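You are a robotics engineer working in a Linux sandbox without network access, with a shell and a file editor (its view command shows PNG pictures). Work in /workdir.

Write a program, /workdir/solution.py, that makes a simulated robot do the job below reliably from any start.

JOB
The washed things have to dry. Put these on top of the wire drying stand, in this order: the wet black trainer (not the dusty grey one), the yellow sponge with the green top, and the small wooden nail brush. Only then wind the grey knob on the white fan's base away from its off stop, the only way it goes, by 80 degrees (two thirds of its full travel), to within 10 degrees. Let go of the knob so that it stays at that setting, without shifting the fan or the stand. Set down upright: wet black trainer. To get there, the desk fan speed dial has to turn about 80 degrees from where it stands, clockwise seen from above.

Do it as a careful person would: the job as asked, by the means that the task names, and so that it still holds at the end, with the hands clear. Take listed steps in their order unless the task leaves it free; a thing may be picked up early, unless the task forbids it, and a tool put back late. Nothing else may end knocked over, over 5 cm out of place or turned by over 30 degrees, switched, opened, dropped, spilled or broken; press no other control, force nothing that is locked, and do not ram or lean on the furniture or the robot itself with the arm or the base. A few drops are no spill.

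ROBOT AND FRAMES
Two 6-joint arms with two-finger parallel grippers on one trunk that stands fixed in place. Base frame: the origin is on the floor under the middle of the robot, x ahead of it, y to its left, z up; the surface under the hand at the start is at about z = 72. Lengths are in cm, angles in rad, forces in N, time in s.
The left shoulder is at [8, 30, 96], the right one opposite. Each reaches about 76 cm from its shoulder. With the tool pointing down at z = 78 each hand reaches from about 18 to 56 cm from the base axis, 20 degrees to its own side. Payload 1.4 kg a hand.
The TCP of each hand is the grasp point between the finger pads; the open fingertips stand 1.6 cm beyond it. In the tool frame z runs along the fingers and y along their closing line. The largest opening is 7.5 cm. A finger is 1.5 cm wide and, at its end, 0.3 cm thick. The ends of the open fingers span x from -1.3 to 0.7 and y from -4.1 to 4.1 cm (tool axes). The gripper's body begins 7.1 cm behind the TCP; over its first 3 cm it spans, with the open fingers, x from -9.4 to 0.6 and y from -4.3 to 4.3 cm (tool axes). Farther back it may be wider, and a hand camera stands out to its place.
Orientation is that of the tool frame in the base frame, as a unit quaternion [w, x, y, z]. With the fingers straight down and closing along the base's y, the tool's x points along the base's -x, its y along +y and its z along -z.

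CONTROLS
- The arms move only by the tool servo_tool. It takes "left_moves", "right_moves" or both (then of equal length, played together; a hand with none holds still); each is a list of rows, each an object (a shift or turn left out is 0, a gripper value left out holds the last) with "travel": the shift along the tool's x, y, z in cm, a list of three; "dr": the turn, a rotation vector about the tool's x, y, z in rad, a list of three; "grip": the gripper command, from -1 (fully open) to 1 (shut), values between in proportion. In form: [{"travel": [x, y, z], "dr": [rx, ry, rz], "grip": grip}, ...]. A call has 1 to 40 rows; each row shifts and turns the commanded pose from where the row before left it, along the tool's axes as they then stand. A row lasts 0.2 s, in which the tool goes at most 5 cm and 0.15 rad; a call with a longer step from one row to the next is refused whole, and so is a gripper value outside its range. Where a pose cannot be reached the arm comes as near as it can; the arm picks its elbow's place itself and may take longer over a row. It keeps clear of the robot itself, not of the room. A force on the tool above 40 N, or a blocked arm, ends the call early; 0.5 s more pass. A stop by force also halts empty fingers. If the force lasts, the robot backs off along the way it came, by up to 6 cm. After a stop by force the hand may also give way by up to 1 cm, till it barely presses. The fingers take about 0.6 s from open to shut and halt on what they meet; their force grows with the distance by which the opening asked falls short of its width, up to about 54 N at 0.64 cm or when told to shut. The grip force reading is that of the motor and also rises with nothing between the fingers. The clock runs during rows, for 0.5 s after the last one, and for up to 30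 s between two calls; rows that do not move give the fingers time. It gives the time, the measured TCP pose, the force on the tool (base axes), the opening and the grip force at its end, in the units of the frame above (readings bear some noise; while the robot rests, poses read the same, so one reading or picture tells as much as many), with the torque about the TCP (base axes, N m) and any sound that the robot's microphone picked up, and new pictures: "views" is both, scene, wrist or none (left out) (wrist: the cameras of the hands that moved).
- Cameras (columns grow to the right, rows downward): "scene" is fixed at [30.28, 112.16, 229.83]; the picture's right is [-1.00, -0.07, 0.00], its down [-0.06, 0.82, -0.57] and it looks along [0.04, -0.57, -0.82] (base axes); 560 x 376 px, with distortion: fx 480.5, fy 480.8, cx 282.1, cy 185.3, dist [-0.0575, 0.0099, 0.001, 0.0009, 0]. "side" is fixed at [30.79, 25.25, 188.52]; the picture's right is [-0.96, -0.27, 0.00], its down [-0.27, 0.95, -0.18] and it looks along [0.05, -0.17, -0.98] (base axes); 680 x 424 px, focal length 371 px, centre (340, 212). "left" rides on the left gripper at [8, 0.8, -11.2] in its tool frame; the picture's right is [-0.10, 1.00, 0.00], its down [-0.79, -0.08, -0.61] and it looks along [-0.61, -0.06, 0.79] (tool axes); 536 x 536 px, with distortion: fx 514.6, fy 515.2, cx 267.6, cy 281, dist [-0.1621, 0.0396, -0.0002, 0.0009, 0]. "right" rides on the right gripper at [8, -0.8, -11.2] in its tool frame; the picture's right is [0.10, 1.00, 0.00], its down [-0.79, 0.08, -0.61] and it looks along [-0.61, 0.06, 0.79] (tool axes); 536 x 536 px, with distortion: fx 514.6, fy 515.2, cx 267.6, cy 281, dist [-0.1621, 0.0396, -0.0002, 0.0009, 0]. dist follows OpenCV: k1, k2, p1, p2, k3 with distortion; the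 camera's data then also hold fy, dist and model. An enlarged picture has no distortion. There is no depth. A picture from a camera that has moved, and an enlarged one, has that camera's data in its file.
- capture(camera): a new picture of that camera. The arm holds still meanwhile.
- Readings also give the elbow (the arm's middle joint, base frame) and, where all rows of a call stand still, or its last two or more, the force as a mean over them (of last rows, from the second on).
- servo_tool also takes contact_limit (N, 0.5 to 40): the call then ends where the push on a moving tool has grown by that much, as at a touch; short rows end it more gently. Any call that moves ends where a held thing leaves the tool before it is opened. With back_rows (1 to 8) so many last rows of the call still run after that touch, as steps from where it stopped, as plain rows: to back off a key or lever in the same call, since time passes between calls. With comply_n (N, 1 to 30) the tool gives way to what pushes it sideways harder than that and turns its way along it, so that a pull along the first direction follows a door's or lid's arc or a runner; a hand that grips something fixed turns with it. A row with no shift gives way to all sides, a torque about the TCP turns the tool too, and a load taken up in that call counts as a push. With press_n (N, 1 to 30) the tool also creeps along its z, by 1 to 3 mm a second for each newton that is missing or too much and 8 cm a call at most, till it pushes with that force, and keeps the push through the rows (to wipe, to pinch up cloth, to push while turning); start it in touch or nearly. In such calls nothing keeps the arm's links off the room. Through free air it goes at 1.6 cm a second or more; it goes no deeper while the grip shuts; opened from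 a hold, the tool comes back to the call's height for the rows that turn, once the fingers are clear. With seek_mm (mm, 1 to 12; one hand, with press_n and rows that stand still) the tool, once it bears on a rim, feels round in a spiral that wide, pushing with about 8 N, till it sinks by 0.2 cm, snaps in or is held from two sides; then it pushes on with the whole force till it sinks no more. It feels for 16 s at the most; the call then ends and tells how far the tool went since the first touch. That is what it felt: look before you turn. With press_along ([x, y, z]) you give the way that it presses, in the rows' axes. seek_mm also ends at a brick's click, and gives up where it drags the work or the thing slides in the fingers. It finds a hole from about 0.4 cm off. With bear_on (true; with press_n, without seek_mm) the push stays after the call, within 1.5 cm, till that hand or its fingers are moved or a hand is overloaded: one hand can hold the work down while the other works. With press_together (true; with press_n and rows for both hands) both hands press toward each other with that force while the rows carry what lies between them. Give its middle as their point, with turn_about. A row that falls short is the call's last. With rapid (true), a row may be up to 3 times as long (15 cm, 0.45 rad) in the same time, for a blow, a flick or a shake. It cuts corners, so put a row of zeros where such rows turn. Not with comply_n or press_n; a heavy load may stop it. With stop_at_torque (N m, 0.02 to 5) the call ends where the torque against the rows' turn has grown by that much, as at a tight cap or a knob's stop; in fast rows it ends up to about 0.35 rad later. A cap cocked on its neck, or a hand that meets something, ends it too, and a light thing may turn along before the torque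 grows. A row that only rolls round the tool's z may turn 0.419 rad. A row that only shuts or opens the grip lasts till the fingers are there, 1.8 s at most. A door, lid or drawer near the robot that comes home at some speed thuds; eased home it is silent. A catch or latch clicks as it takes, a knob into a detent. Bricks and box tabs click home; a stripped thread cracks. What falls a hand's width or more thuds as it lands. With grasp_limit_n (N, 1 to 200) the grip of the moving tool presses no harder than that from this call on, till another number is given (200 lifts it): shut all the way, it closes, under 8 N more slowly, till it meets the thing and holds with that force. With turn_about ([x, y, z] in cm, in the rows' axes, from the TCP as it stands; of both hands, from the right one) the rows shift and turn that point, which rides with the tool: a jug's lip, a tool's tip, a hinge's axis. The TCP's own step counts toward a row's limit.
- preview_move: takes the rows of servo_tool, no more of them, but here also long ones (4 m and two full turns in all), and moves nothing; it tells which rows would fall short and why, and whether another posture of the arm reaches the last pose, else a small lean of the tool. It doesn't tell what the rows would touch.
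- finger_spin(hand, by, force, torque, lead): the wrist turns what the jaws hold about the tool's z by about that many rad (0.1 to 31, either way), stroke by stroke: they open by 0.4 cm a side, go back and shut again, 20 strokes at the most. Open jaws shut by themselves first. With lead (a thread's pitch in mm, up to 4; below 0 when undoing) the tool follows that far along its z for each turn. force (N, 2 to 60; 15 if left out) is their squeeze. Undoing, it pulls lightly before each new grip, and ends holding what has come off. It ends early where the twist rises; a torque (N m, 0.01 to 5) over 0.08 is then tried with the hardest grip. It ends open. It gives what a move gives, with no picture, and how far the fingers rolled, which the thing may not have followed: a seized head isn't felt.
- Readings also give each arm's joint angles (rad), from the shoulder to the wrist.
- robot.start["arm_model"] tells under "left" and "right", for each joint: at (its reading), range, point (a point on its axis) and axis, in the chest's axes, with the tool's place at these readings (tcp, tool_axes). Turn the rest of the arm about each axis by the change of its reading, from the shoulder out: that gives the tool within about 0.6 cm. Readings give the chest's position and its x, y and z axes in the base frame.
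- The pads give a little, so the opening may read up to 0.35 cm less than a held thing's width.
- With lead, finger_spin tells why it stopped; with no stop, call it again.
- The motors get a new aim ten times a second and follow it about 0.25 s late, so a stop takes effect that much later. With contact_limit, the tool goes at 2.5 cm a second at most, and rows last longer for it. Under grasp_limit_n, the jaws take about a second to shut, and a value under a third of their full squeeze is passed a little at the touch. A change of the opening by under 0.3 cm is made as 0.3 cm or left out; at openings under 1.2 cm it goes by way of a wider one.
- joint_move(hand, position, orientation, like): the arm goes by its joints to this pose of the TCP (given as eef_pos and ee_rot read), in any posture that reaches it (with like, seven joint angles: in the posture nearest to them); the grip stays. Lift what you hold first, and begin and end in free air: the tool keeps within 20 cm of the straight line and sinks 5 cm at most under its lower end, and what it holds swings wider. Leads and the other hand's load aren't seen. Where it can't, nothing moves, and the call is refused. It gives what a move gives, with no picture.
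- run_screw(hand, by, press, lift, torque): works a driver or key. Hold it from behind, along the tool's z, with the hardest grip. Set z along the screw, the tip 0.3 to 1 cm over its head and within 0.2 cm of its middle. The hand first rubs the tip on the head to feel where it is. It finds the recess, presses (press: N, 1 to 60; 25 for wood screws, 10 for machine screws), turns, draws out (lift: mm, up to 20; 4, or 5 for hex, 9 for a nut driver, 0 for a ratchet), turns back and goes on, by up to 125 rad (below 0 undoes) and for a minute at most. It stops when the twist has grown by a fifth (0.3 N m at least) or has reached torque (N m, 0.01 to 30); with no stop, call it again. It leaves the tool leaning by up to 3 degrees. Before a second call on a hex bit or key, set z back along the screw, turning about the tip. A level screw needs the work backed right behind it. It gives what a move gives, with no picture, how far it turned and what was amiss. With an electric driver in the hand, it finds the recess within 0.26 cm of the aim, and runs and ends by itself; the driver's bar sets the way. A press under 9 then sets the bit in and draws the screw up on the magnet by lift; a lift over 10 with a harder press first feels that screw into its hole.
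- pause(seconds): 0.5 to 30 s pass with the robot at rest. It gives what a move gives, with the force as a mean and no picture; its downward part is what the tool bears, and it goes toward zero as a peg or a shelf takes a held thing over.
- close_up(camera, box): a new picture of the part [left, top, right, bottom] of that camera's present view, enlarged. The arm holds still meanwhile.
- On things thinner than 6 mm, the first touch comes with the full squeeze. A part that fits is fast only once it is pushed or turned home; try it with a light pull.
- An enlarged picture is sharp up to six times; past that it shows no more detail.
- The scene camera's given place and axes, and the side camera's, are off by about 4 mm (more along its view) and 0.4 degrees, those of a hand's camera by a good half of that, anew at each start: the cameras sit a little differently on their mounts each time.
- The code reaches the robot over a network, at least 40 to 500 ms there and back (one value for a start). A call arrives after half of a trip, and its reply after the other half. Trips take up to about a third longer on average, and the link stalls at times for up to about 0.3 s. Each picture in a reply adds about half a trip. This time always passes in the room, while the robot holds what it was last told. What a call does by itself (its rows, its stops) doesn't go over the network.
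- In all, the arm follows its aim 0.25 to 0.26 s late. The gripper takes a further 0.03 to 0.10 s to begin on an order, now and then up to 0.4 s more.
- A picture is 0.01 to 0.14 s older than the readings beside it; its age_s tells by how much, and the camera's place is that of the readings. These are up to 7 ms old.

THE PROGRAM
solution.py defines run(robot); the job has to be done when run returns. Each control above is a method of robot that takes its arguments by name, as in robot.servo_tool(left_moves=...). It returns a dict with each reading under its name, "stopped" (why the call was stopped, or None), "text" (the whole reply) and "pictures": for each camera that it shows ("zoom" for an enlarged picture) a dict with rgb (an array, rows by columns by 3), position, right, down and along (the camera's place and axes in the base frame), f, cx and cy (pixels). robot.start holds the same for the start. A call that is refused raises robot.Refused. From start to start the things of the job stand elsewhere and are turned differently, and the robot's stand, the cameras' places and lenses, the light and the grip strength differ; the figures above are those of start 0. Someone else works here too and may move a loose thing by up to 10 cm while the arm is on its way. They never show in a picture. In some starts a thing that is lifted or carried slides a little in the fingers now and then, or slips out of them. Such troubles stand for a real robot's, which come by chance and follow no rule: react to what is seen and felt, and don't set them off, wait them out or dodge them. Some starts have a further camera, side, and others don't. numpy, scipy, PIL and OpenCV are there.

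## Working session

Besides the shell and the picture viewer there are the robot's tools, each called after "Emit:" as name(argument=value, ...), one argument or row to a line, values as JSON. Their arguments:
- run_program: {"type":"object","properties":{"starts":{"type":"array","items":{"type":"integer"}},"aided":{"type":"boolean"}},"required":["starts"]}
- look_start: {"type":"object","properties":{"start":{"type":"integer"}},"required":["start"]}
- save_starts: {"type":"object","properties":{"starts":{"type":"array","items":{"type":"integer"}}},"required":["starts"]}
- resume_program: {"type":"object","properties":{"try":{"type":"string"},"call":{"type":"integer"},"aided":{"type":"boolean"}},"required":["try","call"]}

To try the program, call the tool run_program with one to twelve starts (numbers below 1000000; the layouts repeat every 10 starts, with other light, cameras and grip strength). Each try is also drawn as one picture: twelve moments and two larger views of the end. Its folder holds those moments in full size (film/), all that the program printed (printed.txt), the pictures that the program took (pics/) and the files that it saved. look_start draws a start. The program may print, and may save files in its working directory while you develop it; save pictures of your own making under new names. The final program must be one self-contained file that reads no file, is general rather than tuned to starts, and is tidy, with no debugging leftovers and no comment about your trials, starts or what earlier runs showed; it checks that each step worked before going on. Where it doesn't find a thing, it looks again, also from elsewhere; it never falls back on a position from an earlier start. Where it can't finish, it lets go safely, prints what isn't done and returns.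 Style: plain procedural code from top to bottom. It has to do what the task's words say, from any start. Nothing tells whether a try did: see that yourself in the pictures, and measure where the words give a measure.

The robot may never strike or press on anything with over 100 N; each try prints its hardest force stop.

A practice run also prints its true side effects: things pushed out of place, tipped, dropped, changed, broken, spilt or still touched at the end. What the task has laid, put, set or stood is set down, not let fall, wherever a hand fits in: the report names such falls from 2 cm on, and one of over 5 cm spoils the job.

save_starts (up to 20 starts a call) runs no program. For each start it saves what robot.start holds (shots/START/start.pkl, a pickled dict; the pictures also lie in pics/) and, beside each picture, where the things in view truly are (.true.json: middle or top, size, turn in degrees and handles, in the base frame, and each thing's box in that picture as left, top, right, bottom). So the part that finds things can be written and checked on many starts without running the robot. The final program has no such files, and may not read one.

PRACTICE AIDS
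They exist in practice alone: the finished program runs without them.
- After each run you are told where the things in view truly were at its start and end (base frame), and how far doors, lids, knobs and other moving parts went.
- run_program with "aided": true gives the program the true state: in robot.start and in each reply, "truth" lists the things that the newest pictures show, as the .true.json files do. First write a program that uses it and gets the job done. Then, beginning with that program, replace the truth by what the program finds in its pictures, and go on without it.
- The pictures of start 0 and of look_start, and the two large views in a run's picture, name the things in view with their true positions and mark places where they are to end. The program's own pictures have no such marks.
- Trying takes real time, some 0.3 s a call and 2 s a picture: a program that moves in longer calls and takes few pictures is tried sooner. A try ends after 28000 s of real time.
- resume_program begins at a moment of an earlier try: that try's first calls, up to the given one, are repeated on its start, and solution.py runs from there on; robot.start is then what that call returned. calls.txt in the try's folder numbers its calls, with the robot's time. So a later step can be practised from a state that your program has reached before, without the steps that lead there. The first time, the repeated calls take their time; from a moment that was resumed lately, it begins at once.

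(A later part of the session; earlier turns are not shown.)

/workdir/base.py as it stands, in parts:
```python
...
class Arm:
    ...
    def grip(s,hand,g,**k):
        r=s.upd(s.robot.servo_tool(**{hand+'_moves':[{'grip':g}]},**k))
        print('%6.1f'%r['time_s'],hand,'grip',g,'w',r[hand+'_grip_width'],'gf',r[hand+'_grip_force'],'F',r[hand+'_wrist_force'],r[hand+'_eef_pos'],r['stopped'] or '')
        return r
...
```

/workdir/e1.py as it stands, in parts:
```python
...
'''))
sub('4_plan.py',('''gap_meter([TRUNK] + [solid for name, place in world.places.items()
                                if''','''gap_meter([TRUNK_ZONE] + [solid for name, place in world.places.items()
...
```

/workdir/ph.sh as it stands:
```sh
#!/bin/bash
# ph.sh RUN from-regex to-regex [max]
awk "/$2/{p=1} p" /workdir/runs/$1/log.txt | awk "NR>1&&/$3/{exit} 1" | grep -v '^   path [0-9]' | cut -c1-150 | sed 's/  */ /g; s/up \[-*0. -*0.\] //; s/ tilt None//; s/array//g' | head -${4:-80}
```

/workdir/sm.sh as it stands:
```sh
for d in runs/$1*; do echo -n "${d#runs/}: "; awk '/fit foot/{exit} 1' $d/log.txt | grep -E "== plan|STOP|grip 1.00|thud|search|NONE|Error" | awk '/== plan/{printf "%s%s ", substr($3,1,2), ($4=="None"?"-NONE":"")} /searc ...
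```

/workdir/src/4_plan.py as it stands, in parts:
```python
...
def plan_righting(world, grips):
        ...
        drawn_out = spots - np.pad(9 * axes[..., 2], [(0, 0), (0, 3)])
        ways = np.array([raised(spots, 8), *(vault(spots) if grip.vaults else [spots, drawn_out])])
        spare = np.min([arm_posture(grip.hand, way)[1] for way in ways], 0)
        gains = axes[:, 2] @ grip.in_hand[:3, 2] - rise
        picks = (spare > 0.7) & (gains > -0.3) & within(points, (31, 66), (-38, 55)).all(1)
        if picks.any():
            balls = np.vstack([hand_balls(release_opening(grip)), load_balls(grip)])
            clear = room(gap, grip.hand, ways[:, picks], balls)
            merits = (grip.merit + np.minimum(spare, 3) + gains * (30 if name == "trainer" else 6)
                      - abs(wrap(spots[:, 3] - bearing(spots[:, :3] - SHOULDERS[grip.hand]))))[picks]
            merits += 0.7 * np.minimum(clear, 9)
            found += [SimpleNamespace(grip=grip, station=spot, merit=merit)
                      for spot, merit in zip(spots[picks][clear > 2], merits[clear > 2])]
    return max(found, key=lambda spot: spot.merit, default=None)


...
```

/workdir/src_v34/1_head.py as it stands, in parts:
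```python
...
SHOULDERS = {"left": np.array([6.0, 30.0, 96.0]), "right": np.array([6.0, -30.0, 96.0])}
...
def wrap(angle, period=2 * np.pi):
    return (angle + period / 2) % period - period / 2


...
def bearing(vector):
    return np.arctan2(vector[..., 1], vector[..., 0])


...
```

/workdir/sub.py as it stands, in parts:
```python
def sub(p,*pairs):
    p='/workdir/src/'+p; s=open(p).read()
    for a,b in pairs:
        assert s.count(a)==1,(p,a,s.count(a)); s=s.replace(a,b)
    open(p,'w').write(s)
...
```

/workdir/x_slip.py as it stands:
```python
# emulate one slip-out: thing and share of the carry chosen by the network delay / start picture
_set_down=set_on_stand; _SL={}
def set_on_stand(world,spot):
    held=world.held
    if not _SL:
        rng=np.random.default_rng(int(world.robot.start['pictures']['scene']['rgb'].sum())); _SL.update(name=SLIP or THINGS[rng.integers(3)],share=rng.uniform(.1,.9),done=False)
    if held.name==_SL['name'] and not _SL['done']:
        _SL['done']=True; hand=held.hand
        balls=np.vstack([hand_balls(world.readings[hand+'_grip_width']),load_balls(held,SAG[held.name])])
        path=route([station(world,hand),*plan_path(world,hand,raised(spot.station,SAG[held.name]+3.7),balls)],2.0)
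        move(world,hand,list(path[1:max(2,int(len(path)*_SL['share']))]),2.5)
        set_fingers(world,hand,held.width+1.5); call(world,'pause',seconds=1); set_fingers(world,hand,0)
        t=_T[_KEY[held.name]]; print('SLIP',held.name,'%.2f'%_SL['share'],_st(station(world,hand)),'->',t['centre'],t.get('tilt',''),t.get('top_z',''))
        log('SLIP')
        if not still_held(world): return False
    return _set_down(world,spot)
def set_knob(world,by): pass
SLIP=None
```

Emit:
resume_program(
  try="051_start137",
  call=152,
  aided=true,
)

```text
start 137: the program ran to its end; ended at 361 s after 4 calls; force stops 0; side effects: nail brush is still touched; picture: runs/054_start137/film.png
truly, at the start (base frame, cm): wet trainer middle [43.2, 36.4, 77.5], turned 170.0 degrees; wire drying stand top [58.0, 5.5, 84.8], turned 83.0 degrees; sponge middle [44.2, -23.5, 73.6]; nail brush middle [36.4, 16.0, 73.7], turned 152.0 degrees; desk fan speed dial middle [66.3, -28.2, 76.7], turned to 0.0 degrees (shut 0.0, open 120.0); desk fan vanes middle [68.5, -30.0, 98.5], turned to -0.6 degrees (shut 0.0, open 180.0); wire drying stand middle [58.0, 5.5, 78.4], turned 83.0 degrees; desk fan middle [71.7, -32.6, 91.9], turned -129.0 degrees
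truly, at the end (base frame, cm): wet trainer middle [56.1, 15.6, 90.3], turned 160.0 degrees; wire drying stand top [58.0, 5.5, 84.8], turned 83.0 degrees; sponge middle [61.6, -1.4, 86.4]; nail brush middle [24.0, -23.5, 103.1], turned -7.0 degrees; desk fan speed dial middle [66.3, -28.2, 76.7], turned to 0.0 degrees (shut 0.0, open 120.0); desk fan vanes middle [68.5, -30.0, 98.5], turned to -0.6 degrees (shut 0.0, open 180.0)
truly, parts that move: desk fan speed dial turns from 0 (shut) to 120 (open) degrees: 0 at the start, 0 to 0 on the way, 0 at the end; desk fan vanes turns from 0 (shut) to 180 (open) degrees: -0.6 at the start, -0.6 to -0.6 on the way, -0.6 at the end
s(world, without)
                                       ~~~~~~~~~^^^^^^^^^^^^^^^^
  File "solution.py", line 632, in obstacles
    if name not in without for solid in solids_of(name, place)])
                                        ~~~~~~~~~^^^^^^^^^^^^^
  File "solution.py", line 613, in solids_of
    return [apply(place, solid) for solid in [core, *legs, *rails]]
            ~~~~~^^^^^^^^^^^^^^
  File "solution.py", line 61, in apply
    return np.asarray(points) @ place[:3, :3].T + place[:3, 3]
                                ~~~~~^^^^^^^^
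TypeError: 'NoneType' object is not subscriptable
```

Emit:
resume_program(
  try="043_start139",
  call=67,
  aided=true,
)

```text
start 139: the program ran to its end; ended at 551 s after 134 calls; force stops 0; side effects: none; picture: runs/055_start139/film.png
truly, at the start (base frame, cm): wet trainer middle [46.7, 40.6, 77.5], turned -136.0 degrees; wire drying stand top [51.6, 4.8, 84.8], turned 89.0 degrees; sponge middle [28.9, -14.9, 73.6]; nail brush middle [29.2, 14.9, 73.7], turned 52.0 degrees; desk fan speed dial middle [61.3, -28.2, 76.7], turned to 0.0 degrees (shut 0.0, open 120.0); desk fan vanes middle [63.5, -30.0, 98.5], turned to -0.6 degrees (shut 0.0, open 180.0); desk fan middle [66.7, -32.6, 91.9], turned -129.0 degrees; wire drying stand middle [51.6, 4.8, 78.4], turned 89.0 degrees
truly, at the end (base frame, cm): wet trainer middle [52.3, 11.4, 90.3], turned -158.0 degrees; wire drying stand top [51.8, 3.4, 84.8], turned 93.0 degrees; sponge middle [44.5, -1.8, 86.4]; nail brush middle [29.2, 14.9, 73.7], turned 52.0 degrees; desk fan speed dial middle [61.3, -28.2, 76.7], turned to 0.0 degrees (shut 0.0, open 120.0); desk fan vanes middle [63.5, -30.0, 98.5], turned to -0.6 degrees (shut 0.0, open 180.0)
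truly, parts that move: desk fan speed dial turns from 0 (shut) to 120 (open) degrees: 0 at the start, 0 to 0 on the way, 0 at the end; desk fan vanes turns from 0 (shut) to 180 (open) degrees: -0.6 at the start, -0.6 to -0.6 on the way, -0.6 at the end
```

Emit:
resume_program(
  try="041_start122",
  call=87,
  aided=true,
)

```text
start 122: the program ran to its end; ended at 466 s after 103 calls; force stops 0; side effects: none; picture: runs/056_start122/film.png
truly, at the start (base frame, cm): wet trainer middle [42.0, 41.7, 77.5], turned -95.0 degrees; wire drying stand top [60.4, 4.9, 84.8], turned -96.0 degrees; sponge middle [46.3, -22.0, 73.6]; nail brush middle [35.2, 1.8, 73.7], turned 12.0 degrees; desk fan speed dial middle [66.3, -28.2, 76.7], turned to 0.0 degrees (shut 0.0, open 120.0); desk fan vanes middle [68.5, -30.0, 98.5], turned to -0.6 degrees (shut 0.0, open 180.0); desk fan middle [71.7, -32.6, 91.9], turned -129.0 degrees; wire drying stand middle [60.4, 4.9, 78.4], turned -96.0 degrees
truly, at the end (base frame, cm): wet trainer middle [60.6, 10.9, 90.3], turned -42.0 degrees; wire drying stand top [60.4, 4.9, 84.8], turned -96.0 degrees; sponge middle [66.1, -6.2, 86.4]; nail brush middle [53.6, -3.1, 86.5], turned -146.0 degrees; desk fan speed dial middle [66.3, -28.2, 76.7], turned to 0.0 degrees (shut 0.0, open 120.0)
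truly, parts that move: desk fan speed dial turns from 0 (shut) to 120 (open) degrees: 0 at the start, 0 to 0 on the way, 0 at the end; desk fan vanes turns from 0 (shut) to 180 (open) degrees: -0.6 at the start, -0.6 to -0.6 on the way, -0.6 at the end
```

```bash
cd /workdir && ./sm.sh 054; ./sm.sh 055; ./sm.sh 056; for r in 054_start137 055_start139 056_start122; do echo $r; grep -E "== plan|truth (nail|sponge)|STOP|thud" runs/$r/log.txt | cut -c1-130 | sed 's/  */ /g' | head -30; done
```

```text
054_start137: ERROR 
055_start139: st.68 ss.69 sb.66 sb0.14 sb0.16 sb.00 sb0.17 sb0.18 sb.91 sp (5.61) (0.0) ss.75 sp (5.58) (5.27) (0.0) ss.90 sp (5.34) sp (0.0) 
056_start122: st.70 ss.82 sb.62 sb.88 br (3.58) LEFT STOP (0.0) sb.53 sb.91 br (3.54) (3.55) sb.56 sb.97 br (3.58) 
054_start137
 truth nail brush [24.3, -23.3, 96.2] -7.0 16 
 truth nail brush [24.0, -23.5, 103.1] -7.0 17 
055_start139
== plan sponge RIGHTING ('right', '31.5 -13.3 73.9 156.2 0.0 0.0', '0.1', '->', '39.0 -30.0 73.9 100.0 0.0 0.0', '7.7')
 truth sponge [31.5, -13.3, 73.6] 
 truth sponge [31.1, -13.5, 78.2] 
 truth sponge [38.8, -29.4, 78.3] 
 truth sponge [39.4, -29.3, 73.6] 
 truth sponge [39.5, -29.3, 73.6] 
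 truth sponge [39.3, -29.3, 73.8] 
 truth sponge [39.2, -29.3, 73.6] 
== plan sponge RIGHTING ('left', '38.9 -26.9 73.9 -83.6 0.0 49.0', '5.7', '->', '39.0 40.0 79.2 100.0 0.0 -49.0', '20.4')
 truth sponge [39.2, -29.5, 73.6] 
 truth sponge [38.9, -29.2, 76.8] 
 truth sponge [38.9, -29.2, 78.3] 
 truth sponge [34.1, 22.5, 92.4] 
 truth sponge [39.7, 38.9, 82.2] 
 truth sponge [39.7, 39.0, 82.2] 
 truth sponge [38.7, 43.8, 74.3] 
 truth sponge [38.5, 44.2, 73.6] 
== plan sponge ('left', '37.9 43.6 74.3 101.4 0.0 21.0', '4.5', '->', '45.5 -2.6 87.1 -68.9 0.0 21.0', '15.5')
 truth sponge [37.8, 43.9, 77.7] 
 truth sponge [38.4, 44.2, 78.6] 
 truth sponge [45.2, -2.3, 91.7] 
 truth sponge [45.7, -2.8, 90.8] 
== plan sponge ('left', '37.9 43.6 74.3 101.4 0.0 21.0', '4.5', '->', '44.5 -1.6 87.1 -80.3 0.0 21.0', '13.8')
 truth sponge [44.4, -1.8, 89.3] 
 truth sponge [44.5, -1.7, 86.4] 
 truth sponge [44.5, -1.8, 86.4] 
056_start122
== plan brush RIGHTING ('right', '36.0 -4.8 73.9 30.6 0.0 42.0', '5.2', '->', '39.0 -25.0 79.3 -80.0 0.0 -56.0', '19.8')
 truth nail brush [38.5, -2.1, 73.7] 25.0 180 
 truth nail brush [37.2, -3.4, 73.7] 34.0 180 
 294.7 r n5 36.2 -3.8 78.1 30.7 -0.2 40.6 w 1.89 F [1 1 1] STOP stopped in row 5 (right hand): the held thing left the tool; the 
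== plan brush RIGHTING ('right', '34.7 -5.8 73.9 48.0 0.0 49.0', '9.9', '->', '34.0 -30.0 79.3 -80.0 0.0 -49.0', '24.7')
 truth nail brush [36.8, -2.4, 73.7] 47.0 180 
 truth nail brush [36.5, -2.6, 78.1] 47.0 179 
 truth nail brush [33.7, -28.8, 81.6] 96.0 80 
 truth nail brush [33.7, -28.7, 81.6] 96.0 80 
 truth nail brush [34.2, -34.1, 73.7] 101.0 0 
== plan brush ('right', '33.9 -35.1 74.3 -80.1 0.0 28.0', '4.4', '->', '53.5 -3.4 87.1 32.7 0.0 28.0', '15.3')
 truth nail brush [33.8, -34.2, 73.7] 100.0 0 
 truth nail brush [33.4, -34.2, 78.4] 100.0 1 
 truth nail brush [53.9, -3.6, 91.7] -148.0 3 
 truth nail brush [53.7, -3.1, 90.8] -147.0 2 
 truth nail brush [54.1, -2.9, 86.6] -147.0 2 
 truth nail brush [54.2, -2.8, 86.6] -147.0 2 
 truth nail brush [53.8, -3.0, 86.6] -147.0 2 
 truth nail brush [53.7, -3.1, 87.0] -147.0 2 
 truth nail brush [53.6, -3.1, 86.5] -146.0 0 
```

```bash
cd /workdir && grep -n -B8 -A3 "truth wire" runs/055_start139/log.txt | cut -c1-190 | sed 's/  */ /g' | head -50; ./ph.sh 056_start122 "== plan" "== plan" 24
```

```text
92- search sponge #27 q 0.75 (array([ 39. , -29.4, 75.2]), array([ 0., 0., -1.])) err [-0.2 -0.1 3.2 -0.5] tilt None
93- fit sponge #29 q 0.79 up [0. 0.] moved 0.2 err [ 0. -0.1 3.2 -0.6] tilt None
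94-== plan sponge RIGHTING ('left', '38.9 -26.9 73.9 -83.6 0.0 49.0', '5.7', '->', '39.0 40.0 79.2 100.0 0.0 -49.0', '20.4')
95- 387.8 l n1 grip -1.00 21.2 32.9 100.0 9.5 0.1 14.9 w 7.51 F [0 0 0] 
96- path 23.8 23.3 100.7 -6.3 0.1 18.8 > 30.6 -2.1 102.8 -47.7 0.0 29.3 > 38.2 -20.8 82.4 -83.6 0.0 49.0
97- 394.2 l n23 38.1 -20.7 83.0 -83.0 -0.1 49.0 w 7.51 F [ 2 -4 0] 
98- fit sponge #30 q 0.90 up [0. 0.] moved 1.1 err [0.3 0.1 4.1 2.5] tilt None
99- truth wet trainer [52.5, 12.1, 90.3] -159.0 0 
100: truth wire drying stand [51.9, 4.0, 78.4] 91.0 0 
101- 397.0 l n6 39.8 -25.0 80.5 -80.8 0.5 48.9 w 7.51 F [2 2 2] 
102- truth wet trainer [52.3, 11.4, 90.3] -158.0 0 
103: truth wire drying stand [51.8, 3.4, 78.4] 93.0 0 
104- 398.5 l n2 38.5 -27.2 79.8 -81.4 0.1 49.3 w 7.51 F [0 0 1] 
105- fit sponge #31 q 0.91 up [0. 0.] moved 0.9 err [-0.3 -0.5 4.1 2.7] tilt None
106- 400.5 l n1 grip -1.00 38.5 -27.2 79.7 -81.2 0.3 49.3 w 7.51 F [-2 3 1] 
== plan brush RIGHTING ('right', '36.0 -4.8 73.9 30.6 0.0 42.0', '5.2', '->', '39.0 -25.0 79.3 -80.0 0.0 -56.0', '19.8')
 273.0 r n1 grip -1.00 21.1 -32.9 100.3 -9.9 -0.5 14.8 w 7.5 F [1 1 1] 
 278.1 r n17 32.2 -7.0 82.6 31.3 0.2 42.4 w 7.5 F [1 0 3] 
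 fit brush #15 q 0.79 up [ 0. -0.] moved 1.8 err [-0.2 0.6 3.3 -1.1] tilt 180
 280.8 r n6 34.8 -4.1 79.3 31.5 0.0 41.4 w 7.5 F [-2 -4 2] 
 282.0 r n2 36.1 -3.0 79.2 31.6 0.0 42.1 w 7.5 F [-4 -5 2] 
 fit brush #16 q 0.90 up [ 0. -0.] moved 0.8 err [ 0.5 0.4 3.3 -2.5] tilt 180
 284.4 r n1 grip -0.65 36.1 -3.0 79.2 31.8 -0.0 42.0 w 6.3 F [-2 -2 1] 
 286.9 r n8 36.7 -3.2 78.0 30.6 0.1 42.3 w 6.3 F [-1 0 2] 
 aside 0.12
 289.2 r n5 36.9 -3.1 74.3 30.5 -0.0 42.4 w 6.3 F [-2 -3 5] 
 target 36.7 -3.3 73.9 30.5 0.0 42.0
 truth nail brush [38.5, -2.1, 73.7] 25.0 180 
 292.1 r n1 grip 1.00 37.1 -3.0 74.4 30.4 -0.1 43.2 w 3.58 F [-1 -1 3] 
 truth nail brush [37.2, -3.4, 73.7] 34.0 180 
 294.7 r n5 36.2 -3.8 78.1 30.7 -0.2 40.6 w 1.89 F [1 1 1] STOP stopped in row 5 (right hand): the held thing left the tool; the commanded 
 295.7 r n1 grip 1.00 36.1 -3.7 78.1 30.8 -0.3 40.6 w 0.0 F [ 0 0 -1] 
 297.1 r n1 grip -0.65 36.2 -3.7 78.1 30.7 -0.2 40.6 w 6.16 F [1 1 0] 
 299.2 r n6 35.8 -3.9 82.0 30.8 -0.4 39.9 w 6.16 F [ 1 1 -4] 
 300.2 r n1 grip -0.65 35.8 -4.0 82.0 30.8 -0.4 39.9 w 6.16 F [ 0 -1 -3] 
 303.1 r n10 32.8 -5.6 87.1 31.1 0.3 41.4 w 6.16 F [ 5 2 -1] 
 307.7 r n16 20.3 -33.0 99.8 -11.1 -0.4 14.6 w 6.16 F [1 2 0] 
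 search brush #18 q 0.53 (([37.5, -3.9, 72. ]), ([0., 0., 1.])) err [ 0.3 -0.5 0. -1.2] tilt 180
 320.3 l n1 grip -1.00 21.1 33.0 100.0 10.3 0.0 15.1 w 7.5 F [1 0 0] 
```

```bash
cd /workdir && cat > e2.py <<'EOF'
from sub import *
sub('4_plan.py',('''            merits = (grip.merit + np.minimum(spare, 3) + gains * (30 if name == "trainer" else 6)
                      - abs(wrap(spots[:, 3] - bearing(spots[:, :3] - SHOULDERS[grip.hand]))))[picks]
''','''            askew = abs(wrap(spots[:, 3] - bearing(spots[:, :3] - SHOULDERS[grip.hand])))
            merits = (grip.merit + np.minimum(spare, 3) - 3 * askew
                      + gains * (30 if name == "trainer" else 8))[picks]
'''))
EOF
python3 e2.py && ./build.sh dev x_slip.py && rm -rf src_v35 && cp -r src src_v35
```

```text
1514 solution.py
```

Emit:
run_program(
  starts=[140,141,142,143,144,145,146,147,148,149],
  aided=true,
)

```text
start 140: the program ran to its end; ended at 310 s after 126 calls; force stops 0; side effects: none; picture: runs/057_start140/film.png
truly, at the start (base frame, cm): wet trainer middle [39.6, 39.9, 77.5], turned -78.0 degrees; wire drying stand top [57.4, 5.8, 84.8], turned -154.0 degrees; sponge middle [38.1, -32.7, 73.6]; nail brush middle [31.5, 12.0, 73.7], turned 63.0 degrees; desk fan speed dial middle [61.3, -28.2, 76.7], turned to 0.0 degrees (shut 0.0, open 120.0); desk fan vanes middle [63.5, -30.0, 98.5], turned to -0.6 degrees (shut 0.0, open 180.0); desk fan middle [66.7, -32.6, 91.9], turned -129.0 degrees; wire drying stand middle [57.4, 5.8, 78.4], turned -154.0 degrees
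truly, at the end (base frame, cm): wet trainer middle [63.1, 9.3, 90.3], turned -30.0 degrees; wire drying stand top [57.4, 5.8, 84.8], turned -153.0 degrees; sponge middle [53.0, -3.1, 86.4]; nail brush middle [46.8, 6.0, 86.5], turned -33.0 degrees; desk fan speed dial middle [61.3, -28.2, 76.7], turned to 0.0 degrees (shut 0.0, open 120.0); desk fan vanes middle [63.5, -30.0, 98.5], turned to -0.6 degrees (shut 0.0, open 180.0)
truly, parts that move: desk fan speed dial turns from 0 (shut) to 120 (open) degrees: 0 at the start, 0 to 0 on the way, 0 at the end; desk fan vanes turns from 0 (shut) to 180 (open) degrees: -0.6 at the start, -0.6 to -0.6 on the way, -0.6 at the end
SLIP trainer 0.34 43.7 39.6 93.9 -53.9 7.0 27.9 -> [44.5, 33.5, 77.5] 0 
Done: trainer, sponge and brush are on the stand, and the knob is set.

start 141: the program ran to its end; ended at 465 s after 167 calls; force stops 0; side effects: none; picture: runs/057_start141/film.png
truly, at the start (base frame, cm): wet trainer middle [33.0, 32.4, 77.5], turned -66.0 degrees; wire drying stand top [58.2, 3.7, 84.8], turned -93.0 degrees; sponge middle [34.2, -17.0, 73.6]; nail brush middle [38.3, 10.6, 73.7], turned 118.0 degrees; desk fan speed dial middle [61.3, -28.2, 76.7], turned to 0.0 degrees (shut 0.0, open 120.0); desk fan vanes middle [63.5, -30.0, 98.5], turned to -0.6 degrees (shut 0.0, open 180.0); desk fan middle [66.7, -32.6, 91.9], turned -129.0 degrees; wire drying stand middle [58.2, 3.7, 78.4], turned -93.0 degrees
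truly, at the end (base frame, cm): wet trainer middle [58.8, 10.4, 90.3], turned -51.0 degrees; wire drying stand top [58.2, 3.7, 84.8], turned -93.0 degrees; sponge middle [57.5, -4.6, 86.4]; nail brush middle [53.4, 4.1, 86.5], turned 152.0 degrees; desk fan speed dial middle [61.3, -28.2, 76.7], turned to 0.0 degrees (shut 0.0, open 120.0); desk fan vanes middle [63.5, -30.0, 98.5], turned to -0.6 degrees (shut 0.0, open 180.0)
truly, parts that move: desk fan speed dial turns from 0 (shut) to 120 (open) degrees: 0 at the start, 0 to 0 on the way, 0 at the end; desk fan vanes turns from 0 (shut) to 180 (open) degrees: -0.6 at the start, -0.6 to -0.6 on the way, -0.6 at the end
SLIP sponge 0.85 47.6 -6.9 93.0 5.4 0.5 24.6 -> [48.9, -7.2, 86.4]  88.0
Done: trainer, sponge and brush are on the stand, and the knob is set.

start 142: the program ran to its end; ended at 748 s after 324 calls; force stops 0; side effects: none; picture: runs/057_start142/film.png
truly, at the start (base frame, cm): wet trainer middle [42.0, 41.7, 77.5], turned -95.0 degrees; wire drying stand top [60.4, 4.9, 84.8], turned -96.0 degrees; sponge middle [46.3, -22.0, 73.6]; nail brush middle [35.2, 1.8, 73.7], turned 12.0 degrees; desk fan speed dial middle [66.3, -28.2, 76.7], turned to 0.0 degrees (shut 0.0, open 120.0); desk fan vanes middle [68.5, -30.0, 98.5], turned to -0.6 degrees (shut 0.0, open 180.0); desk fan middle [71.7, -32.6, 91.9], turned -129.0 degrees; wire drying stand middle [60.4, 4.9, 78.4], turned -96.0 degrees
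truly, at the end (base frame, cm): wet trainer middle [45.3, 40.0, 77.5], turned -156.0 degrees; wire drying stand top [60.4, 4.9, 84.8], turned -96.0 degrees; sponge middle [46.3, -22.0, 73.6]; nail brush middle [35.2, 1.8, 73.7], turned 12.0 degrees; desk fan speed dial middle [66.3, -28.2, 76.7], turned to 0.0 degrees (shut 0.0, open 120.0)
truly, parts that move: desk fan speed dial turns from 0 (shut) to 120 (open) degrees: 0 at the start, 0 to 0 on the way, 0 at the end; desk fan vanes turns from 0 (shut) to 180 (open) degrees: -0.6 at the start, -0.6 to -0.6 on the way, -0.6 at the end
Not done: trainer on the stand, sponge on the stand, brush on the stand, knob set (the trainer could not be taken, or did not stay on the stand).

start 143: the program ran to its end; ended at 414 s after 177 calls; force stops 0; side effects: none; picture: runs/057_start143/film.png
truly, at the start (base frame, cm): wet trainer middle [49.3, 30.1, 77.5], turned 180.0 degrees; wire drying stand top [58.8, 0.8, 84.8], turned -180.0 degrees; sponge middle [33.5, -22.6, 73.6]; nail brush middle [28.6, 0.5, 73.7], turned 42.0 degrees; desk fan speed dial middle [61.3, -28.2, 76.7], turned to 0.0 degrees (shut 0.0, open 120.0); desk fan vanes middle [63.5, -30.0, 98.5], turned to -0.6 degrees (shut 0.0, open 180.0); desk fan middle [66.7, -32.6, 91.9], turned -129.0 degrees; wire drying stand middle [58.8, 0.8, 78.4], turned -180.0 degrees
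truly, at the end (base frame, cm): wet trainer middle [51.5, 9.1, 90.3], turned 148.0 degrees; wire drying stand top [58.8, 0.8, 84.8], turned -180.0 degrees; sponge middle [62.2, -7.2, 86.4]; nail brush middle [48.4, -5.5, 86.5], turned 61.0 degrees; desk fan speed dial middle [61.3, -28.2, 76.7], turned to 0.0 degrees (shut 0.0, open 120.0); desk fan vanes middle [63.5, -30.0, 98.5], turned to -0.6 degrees (shut 0.0, open 180.0)
truly, parts that move: desk fan speed dial turns from 0 (shut) to 120 (open) degrees: 0 at the start, 0 to 0 on the way, 0 at the end; desk fan vanes turns from 0 (shut) to 180 (open) degrees: -0.6 at the start, -0.6 to -0.6 on the way, -0.6 at the end
SLIP brush 0.36 33.3 -3.0 86.5 -97.1 0.4 28.4 -> [33.9, -0.4, 73.7] 0 
Done: trainer, sponge and brush are on the stand, and the knob is set.

start 144: the program ran to its end; ended at 294 s after 78 calls; force stops 0; side effects: none; picture: runs/057_start144/film.png
truly, at the start (base frame, cm): wet trainer middle [32.7, 36.1, 77.5], turned 26.0 degrees; wire drying stand top [53.4, -0.4, 84.8], turned 166.0 degrees; sponge middle [29.0, -14.1, 73.6]; nail brush middle [27.9, 9.2, 73.7], turned -127.0 degrees; desk fan speed dial middle [56.3, -33.2, 76.7], turned to 0.0 degrees (shut 0.0, open 120.0); desk fan vanes middle [58.5, -35.0, 98.5], turned to -0.6 degrees (shut 0.0, open 180.0); desk fan middle [61.7, -37.6, 91.9], turned -129.0 degrees; wire drying stand middle [53.4, -0.4, 78.4], turned 166.0 degrees; desk fan cord middle [76.3, -47.8, 73.2]
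truly, at the end (base frame, cm): wet trainer middle [32.7, 36.1, 77.5], turned 26.0 degrees; wire drying stand top [53.4, -0.4, 84.8], turned 166.0 degrees; sponge middle [29.0, -14.1, 73.6]; nail brush middle [27.9, 9.2, 73.7], turned -127.0 degrees; desk fan speed dial middle [56.3, -33.2, 76.7], turned to 0.0 degrees (shut 0.0, open 120.0); desk fan vanes middle [58.5, -35.0, 98.5], turned to -0.6 degrees (shut 0.0, open 180.0); desk fan middle [61.7, -37.6, 91.9], turned -129.0 degrees
truly, parts that move: desk fan speed dial turns from 0 (shut) to 120 (open) degrees: 0 at the start, 0 to 0 on the way, 0 at the end; desk fan vanes turns from 0 (shut) to 180 (open) degrees: -0.6 at the start, -0.6 to -0.6 on the way, -0.6 at the end
Not done: trainer on the stand, sponge on the stand, brush on the stand, knob set (the trainer could not be taken, or did not stay on the stand).

start 145: the program ran to its end; ended at 403 s after 163 calls; force stops 0; side effects: none; picture: runs/057_start145/film.png
truly, at the start (base frame, cm): wet trainer middle [51.5, 33.1, 77.5], turned -178.0 degrees; wire drying stand top [53.1, 4.3, 84.8], turned -80.0 degrees; sponge middle [38.5, -26.2, 73.6]; nail brush middle [29.2, 6.0, 73.7], turned 65.0 degrees; desk fan speed dial middle [61.3, -28.2, 76.7], turned to 0.0 degrees (shut 0.0, open 120.0); desk fan vanes middle [63.5, -30.0, 98.5], turned to -0.6 degrees (shut 0.0, open 180.0); desk fan middle [66.7, -32.6, 91.9], turned -129.0 degrees; wire drying stand middle [53.1, 4.3, 78.4], turned -80.0 degrees
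truly, at the end (base frame, cm): wet trainer middle [54.2, 9.5, 90.3], turned 160.0 degrees; wire drying stand top [53.1, 4.3, 84.8], turned -80.0 degrees; sponge middle [59.4, -2.8, 86.4]; nail brush middle [46.1, -3.3, 86.5], turned 86.0 degrees; desk fan speed dial middle [61.3, -28.2, 76.7], turned to 0.0 degrees (shut 0.0, open 120.0); desk fan vanes middle [63.5, -30.0, 98.5], turned to -0.6 degrees (shut 0.0, open 180.0)
truly, parts that move: desk fan speed dial turns from 0 (shut) to 120 (open) degrees: 0 at the start, 0 to 0 on the way, 0 at the end; desk fan vanes turns from 0 (shut) to 180 (open) degrees: -0.6 at the start, -0.6 to -0.6 on the way, -0.6 at the end
SLIP sponge 0.59 47.6 -16.9 92.7 26.4 -0.1 29.4 -> [48.9, -15.6, 73.6]  75.2
Done: trainer, sponge and brush are on the stand, and the knob is set.

start 146: the program ran to its end; ended at 375 s after 145 calls; force stops 0; side effects: none; picture: runs/057_start146/film.png
truly, at the start (base frame, cm): wet trainer middle [53.0, 39.5, 77.5], turned 133.0 degrees; wire drying stand top [49.1, 2.7, 84.8], turned 91.0 degrees; sponge middle [29.5, -24.0, 73.6]; nail brush middle [29.2, 13.4, 73.7], turned -105.0 degrees; desk fan speed dial middle [61.3, -28.2, 76.7], turned to 0.0 degrees (shut 0.0, open 120.0); desk fan vanes middle [63.5, -30.0, 98.5], turned to -0.6 degrees (shut 0.0, open 180.0); desk fan middle [66.7, -32.6, 91.9], turned -129.0 degrees; wire drying stand middle [49.1, 2.7, 78.4], turned 91.0 degrees
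truly, at the end (base frame, cm): wet trainer middle [50.1, 9.6, 90.3], turned 162.0 degrees; wire drying stand top [49.1, 2.7, 84.8], turned 91.0 degrees; sponge middle [44.9, -1.0, 86.4]; nail brush middle [55.1, -6.8, 86.5], turned -114.0 degrees; desk fan speed dial middle [61.3, -28.2, 76.7], turned to 0.0 degrees (shut 0.0, open 120.0); desk fan vanes middle [63.5, -30.0, 98.5], turned to -0.6 degrees (shut 0.0, open 180.0)
truly, parts that move: desk fan speed dial turns from 0 (shut) to 120 (open) degrees: 0 at the start, 0 to 0 on the way, 0 at the end; desk fan vanes turns from 0 (shut) to 180 (open) degrees: -0.6 at the start, -0.6 to -0.6 on the way, -0.6 at the end
SLIP trainer 0.38 56.5 27.6 91.4 -20.2 -7.8 34.4 -> [51.4, 32.0, 77.5] 0 
Done: trainer, sponge and brush are on the stand, and the knob is set.

start 147: the program ran to its end; ended at 420 s after 157 calls; force stops 0; side effects: none; picture: runs/057_start147/film.png
truly, at the start (base frame, cm): wet trainer middle [43.2, 36.4, 77.5], turned 170.0 degrees; wire drying stand top [58.0, 5.5, 84.8], turned 83.0 degrees; sponge middle [44.2, -23.5, 73.6]; nail brush middle [36.4, 16.0, 73.7], turned 152.0 degrees; desk fan speed dial middle [66.3, -28.2, 76.7], turned to 0.0 degrees (shut 0.0, open 120.0); desk fan vanes middle [68.5, -30.0, 98.5], turned to -0.6 degrees (shut 0.0, open 180.0); wire drying stand middle [58.0, 5.5, 78.4], turned 83.0 degrees; desk fan middle [71.7, -32.6, 91.9], turned -129.0 degrees
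truly, at the end (base frame, cm): wet trainer middle [55.8, 15.2, 90.3], turned 159.0 degrees; wire drying stand top [58.0, 5.5, 84.8], turned 83.0 degrees; sponge middle [63.1, -4.2, 86.4]; nail brush middle [50.4, -0.6, 86.5], turned 114.0 degrees; desk fan speed dial middle [66.3, -28.2, 76.7], turned to 0.0 degrees (shut 0.0, open 120.0)
truly, parts that move: desk fan speed dial turns from 0 (shut) to 120 (open) degrees: 0 at the start, 0 to 0 on the way, 0 at the end; desk fan vanes turns from 0 (shut) to 180 (open) degrees: -0.6 at the start, -0.6 to -0.6 on the way, -0.6 at the end
SLIP sponge 0.73 54.6 -11.4 92.8 17.7 -0.2 43.0 -> [55.6, -19.3, 73.6]  75.2
Done: trainer, sponge and brush are on the stand, and the knob is set.

start 148: the program ran to its end; ended at 497 s after 206 calls; force stops 0; side effects: wet shoe tipped; wet shoe was dropped, not set down; wet trainer was let fall 21 cm into its place; picture: runs/057_start148/film.png
truly, at the start (base frame, cm): wet trainer middle [36.9, 36.9, 77.5], turned 47.0 degrees; wire drying stand top [49.9, 3.6, 84.8], turned 176.0 degrees; sponge middle [30.0, -29.0, 73.6]; nail brush middle [24.9, 5.3, 73.7], turned 91.0 degrees; desk fan speed dial middle [56.3, -28.2, 76.7], turned to 0.0 degrees (shut 0.0, open 120.0); wire drying stand middle [49.9, 3.6, 78.4], turned 176.0 degrees; desk fan vanes middle [58.5, -30.0, 98.5], turned to -0.6 degrees (shut 0.0, open 180.0); desk fan middle [61.7, -32.6, 91.9], turned -129.0 degrees
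truly, at the end (base frame, cm): wet trainer middle [49.7, 24.4, 75.7], turned -30.0 degrees; wire drying stand top [49.9, 3.6, 84.8], turned 176.0 degrees; sponge middle [30.0, -29.0, 73.6]; nail brush middle [24.9, 5.3, 73.7], turned 91.0 degrees; desk fan speed dial middle [56.3, -28.2, 76.7], turned to 0.0 degrees (shut 0.0, open 120.0); desk fan vanes middle [58.5, -30.0, 98.5], turned to -0.6 degrees (shut 0.0, open 180.0); desk fan middle [61.7, -32.6, 91.9], turned -129.0 degrees; wire drying stand middle [49.9, 3.6, 78.4], turned 176.0 degrees
truly, parts that move: desk fan speed dial turns from 0 (shut) to 120 (open) degrees: 0 at the start, 0 to 0 on the way, 0 at the end; desk fan vanes turns from 0 (shut) to 180 (open) degrees: -0.6 at the start, -0.6 to -0.6 on the way, -0.6 at the end
SLIP trainer 0.88 43.2 14.1 97.4 -10.0 -6.1 27.0 -> [48.4, 24.0, 75.7] 95 
Not done: trainer on the stand, sponge on the stand, brush on the stand, knob set (the trainer could not be taken, or did not stay on the stand).

start 149: the program ran to its end; ended at 308 s after 127 calls; force stops 0; side effects: none; picture: runs/057_start149/film.png
truly, at the start (base frame, cm): wet trainer middle [46.7, 40.6, 77.5], turned -136.0 degrees; wire drying stand top [51.6, 4.8, 84.8], turned 89.0 degrees; sponge middle [28.9, -14.9, 73.6]; nail brush middle [29.2, 14.9, 73.7], turned 52.0 degrees; desk fan speed dial middle [61.3, -28.2, 76.7], turned to 0.0 degrees (shut 0.0, open 120.0); desk fan vanes middle [63.5, -30.0, 98.5], turned to -0.6 degrees (shut 0.0, open 180.0); desk fan middle [66.7, -32.6, 91.9], turned -129.0 degrees; wire drying stand middle [51.6, 4.8, 78.4], turned 89.0 degrees
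truly, at the end (base frame, cm): wet trainer middle [52.2, 12.3, 90.3], turned 147.0 degrees; wire drying stand top [51.6, 4.8, 84.8], turned 89.0 degrees; sponge middle [53.4, -2.9, 86.4]; nail brush middle [43.3, 2.5, 86.5], turned 97.0 degrees; desk fan speed dial middle [61.3, -28.2, 76.7], turned to 0.0 degrees (shut 0.0, open 120.0); desk fan vanes middle [63.5, -30.0, 98.5], turned to -0.6 degrees (shut 0.0, open 180.0)
truly, parts that move: desk fan speed dial turns from 0 (shut) to 120 (open) degrees: 0 at the start, 0 to 0 on the way, 0 at the end; desk fan vanes turns from 0 (shut) to 180 (open) degrees: -0.6 at the start, -0.6 to -0.6 on the way, -0.6 at the end
SLIP trainer 0.89 55.2 13.0 98.1 -17.9 -6.6 34.2 -> [50.1, 18.6, 90.3] 1 
Done: trainer, sponge and brush are on the stand, and the knob is set.
```

```bash
cd /workdir && ./sm.sh 057; ./ph.sh 057_start144 "search brush" zzz 30; ./ph.sh 057_start142 "== plan" zzz 60
```

```text
057_start140: sf.86 ss.85 st.73 ss.85 sb.81 tr (0.9) (0.84) (0.0) (0.0) st.73 tr (0.62) (0.62) sp (4.79) (0.0) br (3.64) 
057_start141: sf.83 ss.85 st.63 ss.78 sb.86 tr (0.9) (0.86) sp (5.5) (0.0) (0.0) ss.77 sp (5.3) (0.04) br sb.71 br (3.74) LEFT STOP (0.12) LEFT STOP sb.77 sb.95 br (3.59) 
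057_start142: sf.81 ss.70 st.55 ss.65 sb.60 tr st.40 st.64 tr-NONE tr (0.59) (0.57) st.63 tr-NONE tr (0.61) (0.61) st.64 tr-NONE tr (0.59) (0.57) st.62 tr-NONE tr (0.57) (0.55) st.61 tr-NONE tr (0.61) (0.59) st.63 tr-NONE tr (0.61) (0.59) st.63 tr-NONE tr (0.59) (0.55) st.62 tr-NONE tr (0.57) (0.53) (0.53) (0.53) st.62 tr-NONE tr (0.57) (0.55) st.63 tr-NONE tr (0.57) (0.55) st.63 tr-NONE tr (0.59) (0.57) st.63 
057_start143: sf.80 ss.85 st.72 ss.74 sb.61 tr st.72 tr st.72 tr st.74 tr (0.87) (0.87) sp (5.49) (0.0) br (3.78) (0.0) (0.0) sb.79 sb.93 br (3.57) 
057_start144: sf.90 ss.86 st.65 ss.79 sb.75 st.65 st.66 st.44 st.25 st.89 st.65 st.66 st.45 st.22 st.89 st.65 st.66 st.45 st.34 st.83 st.66 st.66 st.44 st.22 st.89 
057_start145: sf.90 ss.88 st.78 ss.75 sb.77 tr (0.66) (0.66) sp (5.26) (0.0) (0.0) ss.84 sp (4.21) (3.08) (0.0) ss.84 sp (4.64) (0.0) br (3.59) 
057_start146: sf.84 ss.71 st.73 ss.43 sb.76 ss.86 tr (0.97) (0.92) (0.0) (0.0) st.76 tr st.74 tr (0.63) (0.63) sp (5.59) (0.0) br (3.59) 
057_start147: sf.83 ss.88 st.69 ss.72 sb.76 tr (0.68) (0.68) sp (5.19) (0.0) (0.0) ss.73 sp (5.02) (4.69) (0.0) ss.65 sp (5.32) (0.0) br (3.59) 
057_start148: sf.85 ss.87 st.67 ss.77 sb.67 tr (0.61) (0.58) (0.0) (0.0) st.83 tr st.82 tr st.83 tr st.82 tr st.82 tr st.82 tr st.83 tr st.83 tr (0.03) (0.03) st.76 tr (0.0) (0.0) st.80 tr (0.09) (0.09) st.78 tr (0.0) (0.0) st.68 
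057_start149: sf.77 ss.91 st.69 ss.52 sb.62 tr (0.96) (0.92) (0.0) (0.0) st.56 tr (0.96) (0.92) sp (5.61) (0.0) br (3.56) 
 search brush #1 q 0.75 (([27.9, 9.3, 72. ]), ([0., 0., 1.])) err [-0. 0.1 0. 2.1] tilt 0
 fit trainer #3 q 0.65 moved 0.3 err [-0.7 -0. 0. -0.8] tilt 0
 search trainer #5 q 0.65 (([32. , 36.1, 72. ]), ([0., 0., 1.])) err [-0.7 -0. 0. -1.4] tilt 0
 fit trainer #7 q 0.65 moved 0.2 err [-0.6 -0. 0. -0.9] tilt 0
 search trainer #9 q 0.66 (([32.1, 36.1, 72. ]), ([0., 0., 1.])) err [-0.6 -0. 0. -0.9] tilt 0
 fit trainer #11 q 0.65 moved 0.1 err [-0.5 -0. 0. -0.8] tilt 0
 62.2 l n1 grip -1.00 21.0 32.8 100.0 10.1 0.2 15.1 w 7.49 F [0 0 1] 
 64.9 l n5 14.2 32.3 99.8 13.3 -0.1 15.4 w 7.49 F [ 2 -3 3] 
 search trainer #12 q 0.44 (([30.7, 34.6, 72. ]), ([0., 0., 1.])) err [ -2. -1.5 0. -175. ] tilt 0
 72.5 l n1 grip -1.00 14.1 32.3 99.7 13.4 -0.1 15.2 w 7.49 F [0 1 1] 
 75.2 l n5 18.3 31.3 99.3 7.0 -0.3 -0.5 w 7.49 F [-2 0 -5] 
 search trainer #13 q 0.25 (([28.5, 40.8, 76.9]), ([ 0.5, -0.8, -0.2])) err [-4.2 4.7 4.9 4.9] tilt 0
 83.7 l n1 grip -1.00 18.3 31.3 99.3 6.9 -0.3 -0.4 w 7.49 F [-2 1 -2] 
 87.5 l n9 37.4 32.3 99.7 4.4 -0.1 0.6 w 7.49 F [-5 0 -2] 
 search trainer #14 q 0.89 (([31.9, 34.9, 72. ]), ([0., 0., 1.])) err [-0.8 -1.2 0. 2.1] tilt 0
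 95.6 l n7 21.2 33.2 100.3 9.9 0.3 14.9 w 7.49 F [ 2 -1 3] 
 search trainer #16 q 0.65 (([32. , 36.1, 72. ]), ([0., 0., 1.])) err [-0.7 0. 0. -0.9] tilt 0
 fit trainer #18 q 0.65 moved 0.3 err [-0.5 -0.1 0. -0.2] tilt 0
 search trainer #20 q 0.66 (([32.1, 36.1, 72. ]), ([0., 0., 1.])) err [-0.6 -0. 0. -0.7] tilt 0
 fit trainer #22 q 0.65 moved 0.3 err [-0.5 -0.1 0. -1.1] tilt 0
 143.7 l n1 grip -1.00 21.1 33.2 100.2 9.9 0.2 14.7 w 7.49 F [1 0 0] 
 145.8 l n4 14.4 32.0 99.8 12.6 0.0 15.4 w 7.49 F [ 0 -4 1] 
 search trainer #23 q 0.45 (([30.3, 34.5, 72. ]), ([0., 0., 1.])) err [ -2.4 -1.6 0. -172.6] tilt 0
 151.0 l n1 grip -1.00 14.4 32.0 99.8 12.9 0.1 15.4 w 7.49 F [ 2 -2 1] 
 153.7 l n4 18.0 31.4 99.2 7.5 0.0 -0.5 w 7.49 F [-2 2 -1] 
 search trainer #24 q 0.22 (([28.3, 40.7, 76.9]), ([ 0.5, -0.9, -0.2])) err [-4.4 4.6 4.9 4.2] tilt 0
 159.6 l n1 grip -1.00 18.0 31.4 99.2 7.5 0.0 -0.5 w 7.49 F [-2 2 -2] 
 163.0 l n8 37.4 31.9 99.8 4.1 -0.0 0.3 w 7.49 F [-5 0 -3] 
 search trainer #25 q 0.89 (([31.9, 34.9, 72. ]), ([0., 0., 1.])) err [-0.8 -1.2 0. 2.6] tilt 0
 169.2 l n7 21.3 33.2 99.9 9.5 0.2 14.7 w 7.49 F [ 2 -1 3] 
== plan trainer ('left', '39.6 47.2 77.8 -78.7 -8.0 28.0', '1.4', '->', '53.8 13.1 90.6 -34.8 -8.0 28.0', '9.2')
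 54.0 l n1 grip -1.00 21.2 33.0 100.2 10.4 0.4 15.2 w 7.5 F [ 0 -1 0] 
 truth wet trainer [36.4, 42.6, 77.5] -102.0 0 
 58.8 l n15 40.1 49.9 86.4 -78.7 -7.9 28.4 w 7.5 F [-7 -6 0] 
 fit collar #4 q 0.22 moved 3.8 err [ 1.1 -1.6 -0.7 3.3] tilt 0
 60.3 l n1 grip -1.00 40.1 49.9 86.3 -78.8 -8.0 28.5 w 7.5 F [-4 -3 -1] 
 61.8 l n6 40.2 49.8 87.4 -79.0 -8.3 28.6 w 7.5 F [ 2 1 -2] 
 62.7 l n1 grip -1.00 40.2 49.8 87.4 -79.2 -8.4 28.7 w 7.5 F [ 1 0 -1] 
 63.8 l n12 40.2 49.8 87.9 -78.6 -7.9 28.3 w 7.5 F [ 3 2 -1] 
 68.8 l n15 21.1 33.0 100.1 9.7 -0.1 15.0 w 7.5 F [ 0 2 -3] 
 search trainer #6 q 0.40 (([35.2, 41.4, 72. ]), ([0., 0., 1.])) err [-1.2 -1.2 0. -4.6] tilt 0
 78.5 l n1 grip -1.00 21.2 33.0 100.1 9.6 -0.1 15.1 w 7.5 F [ 0 1 -3] 
 80.5 l n3 22.1 34.6 99.8 15.9 0.0 14.6 w 7.5 F [-2 -2 -4] 
 search trainer #7 q 0.64 (([34.2, 43.7, 72. ]), ([0., 0., 1.])) err [-2.2 1.1 0. 0.7] tilt 0
 fit trainer #9 q 0.41 moved 2.9 err [-1.5 -1.2 0. -2.5] tilt 0
== plan trainer None
== plan trainer RIGHTING ('left', '33.8 47.0 77.8 75.5 8.0 28.0', '4.4', '->', '49.0 45.0 78.0 20.0 0.0 28.0', '13.4')
 90.2 l n1 grip -1.00 22.1 34.6 99.8 15.9 0.0 14.6 w 7.5 F [-1 -1 -1] 
 94.4 l n11 34.0 44.1 86.5 75.6 7.6 28.0 w 7.5 F [-7 -1 0] 
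 fit collar #10 q 0.70 moved 1.2 err [-1. -0.5 0.8 -2.5] tilt 0
 96.5 l n4 35.0 47.3 84.4 76.3 8.2 28.7 w 7.5 F [-4 -3 1] 
 97.4 l n1 35.5 47.6 84.1 75.4 7.3 28.5 w 7.5 F [-1 -2 2] 
 fit collar #11 q 0.69 moved 0.3 err [-0.7 -0.5 0.6 -2.5] tilt 0
 99.2 l n1 grip -0.17 35.5 47.6 84.1 75.4 7.3 28.5 w 4.41 F [0 0 2] 
 101.1 l n6 35.1 47.5 82.2 75.3 8.0 28.0 w 4.41 F [1 0 1] 
 aside -0.01
 103.3 l n5 34.6 47.6 78.5 75.3 8.1 28.1 w 4.41 F [ 0 -1 3] 
 target 34.6 47.7 78.4 75.5 8.0 28.0
 truth wet trainer [35.8, 42.5, 77.8] -105.0 4 
 107.1 l n1 grip 1.00 34.4 47.6 78.4 75.3 8.6 28.2 w 0.59 F [0 0 2] 
 108.0 l n1 grip 1.00 34.4 47.6 78.4 75.1 8.6 28.2 w 0.57 F [-1 0 2] 
 truth wet trainer [35.6, 42.2, 81.6] -105.0 4 
 109.9 l n6 34.3 47.4 82.2 75.4 10.1 26.2 w 0.57 F [ 0 0 -7] 
 truth wet trainer [36.5, 42.5, 83.0] -105.0 5 
 111.0 l n2 35.2 47.5 83.6 75.6 8.1 27.8 w 0.57 F [ 5 3 -5] 
 truth wet trainer [45.4, 41.4, 85.9] -160.0 11 
 115.6 l n15 49.0 45.3 86.1 20.9 0.4 29.1 w 0.57 F [-5 -2 -2] 
 truth wet trainer [45.3, 41.1, 85.0] -161.0 11 
 116.5 l n1 49.0 45.0 85.2 19.9 0.2 27.8 w 0.57 F [-6 -1 -3] 
 truth wet trainer [45.8, 41.1, 79.3] -161.0 11 
 121.2 l n20 PRESS 49.5 45.0 79.4 19.6 0.2 28.2 w 0.57 F [-2 0 0] 
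 truth wet trainer [45.9, 41.1, 78.4] -161.0 11 
 123.5 l n8 PRESS 49.5 45.0 78.5 19.6 0.2 28.3 w 0.57 F [0 1 3] 
 125.8 l n8 PRESS 49.5 45.0 78.5 19.6 0.2 28.3 w 0.57 F [-1 1 4] 
 truth wet trainer [46.4, 40.7, 77.5] -158.0 0 
 126.9 l n1 grip -0.17 50.2 45.0 78.5 19.3 -0.3 30.0 w 4.37 F [-1 1 2] 
 128.8 l n6 49.7 44.8 81.6 19.3 -0.4 29.0 w 4.37 F [ 0 0 -2] 
 129.7 l n1 grip -0.17 49.7 44.8 81.6 19.3 -0.4 29.0 w 4.37 F [ 0 -1 -3] 
 132.3 l n9 48.0 44.3 87.6 19.6 -0.4 30.9 w 4.37 F [5 1 0] 
 136.5 l n12 20.8 33.2 99.9 9.8 -0.6 14.7 w 4.37 F [-1 0 -4] 
 search trainer #13 q 0.63 (([45.8, 40.1, 72. ]), ([0., 0., 1.])) err [-0.6 -0.6 0. 2.5] tilt 0
 fit trainer #15 q 0.64 moved 0.5 err [-0.3 -0.4 0. 1.7] tilt 0
== plan trainer None
== plan trainer RIGHTING ('left', '49.8 44.7 77.8 23.7 8.0 28.0', '4.4', '->', '49.0 45.0 78.0 20.0 0.0 28.0', '13.4')
 160.4 l n1 grip -1.00 20.9 33.2 100.0 9.7 -0.5 15.0 w 7.46 F [0 0 0] 
 165.0 l n13 47.0 41.8 86.6 23.0 7.9 27.6 w 7.46 F [-2 -1 1] 
 166.1 l n2 47.9 42.5 86.2 23.8 8.2 28.2 w 7.46 F [-6 -2 0] 
 fit collar #16 q 0.63 moved 0.5 err [-0.2 0.1 0.1 1.7] tilt 0
 168.3 l n4 49.7 44.4 83.6 24.4 8.1 27.9 w 7.46 F [-6 -2 1] 
 169.3 l n1 50.2 44.5 83.0 24.0 8.3 28.1 w 7.46 F [-8 -3 1] 
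```

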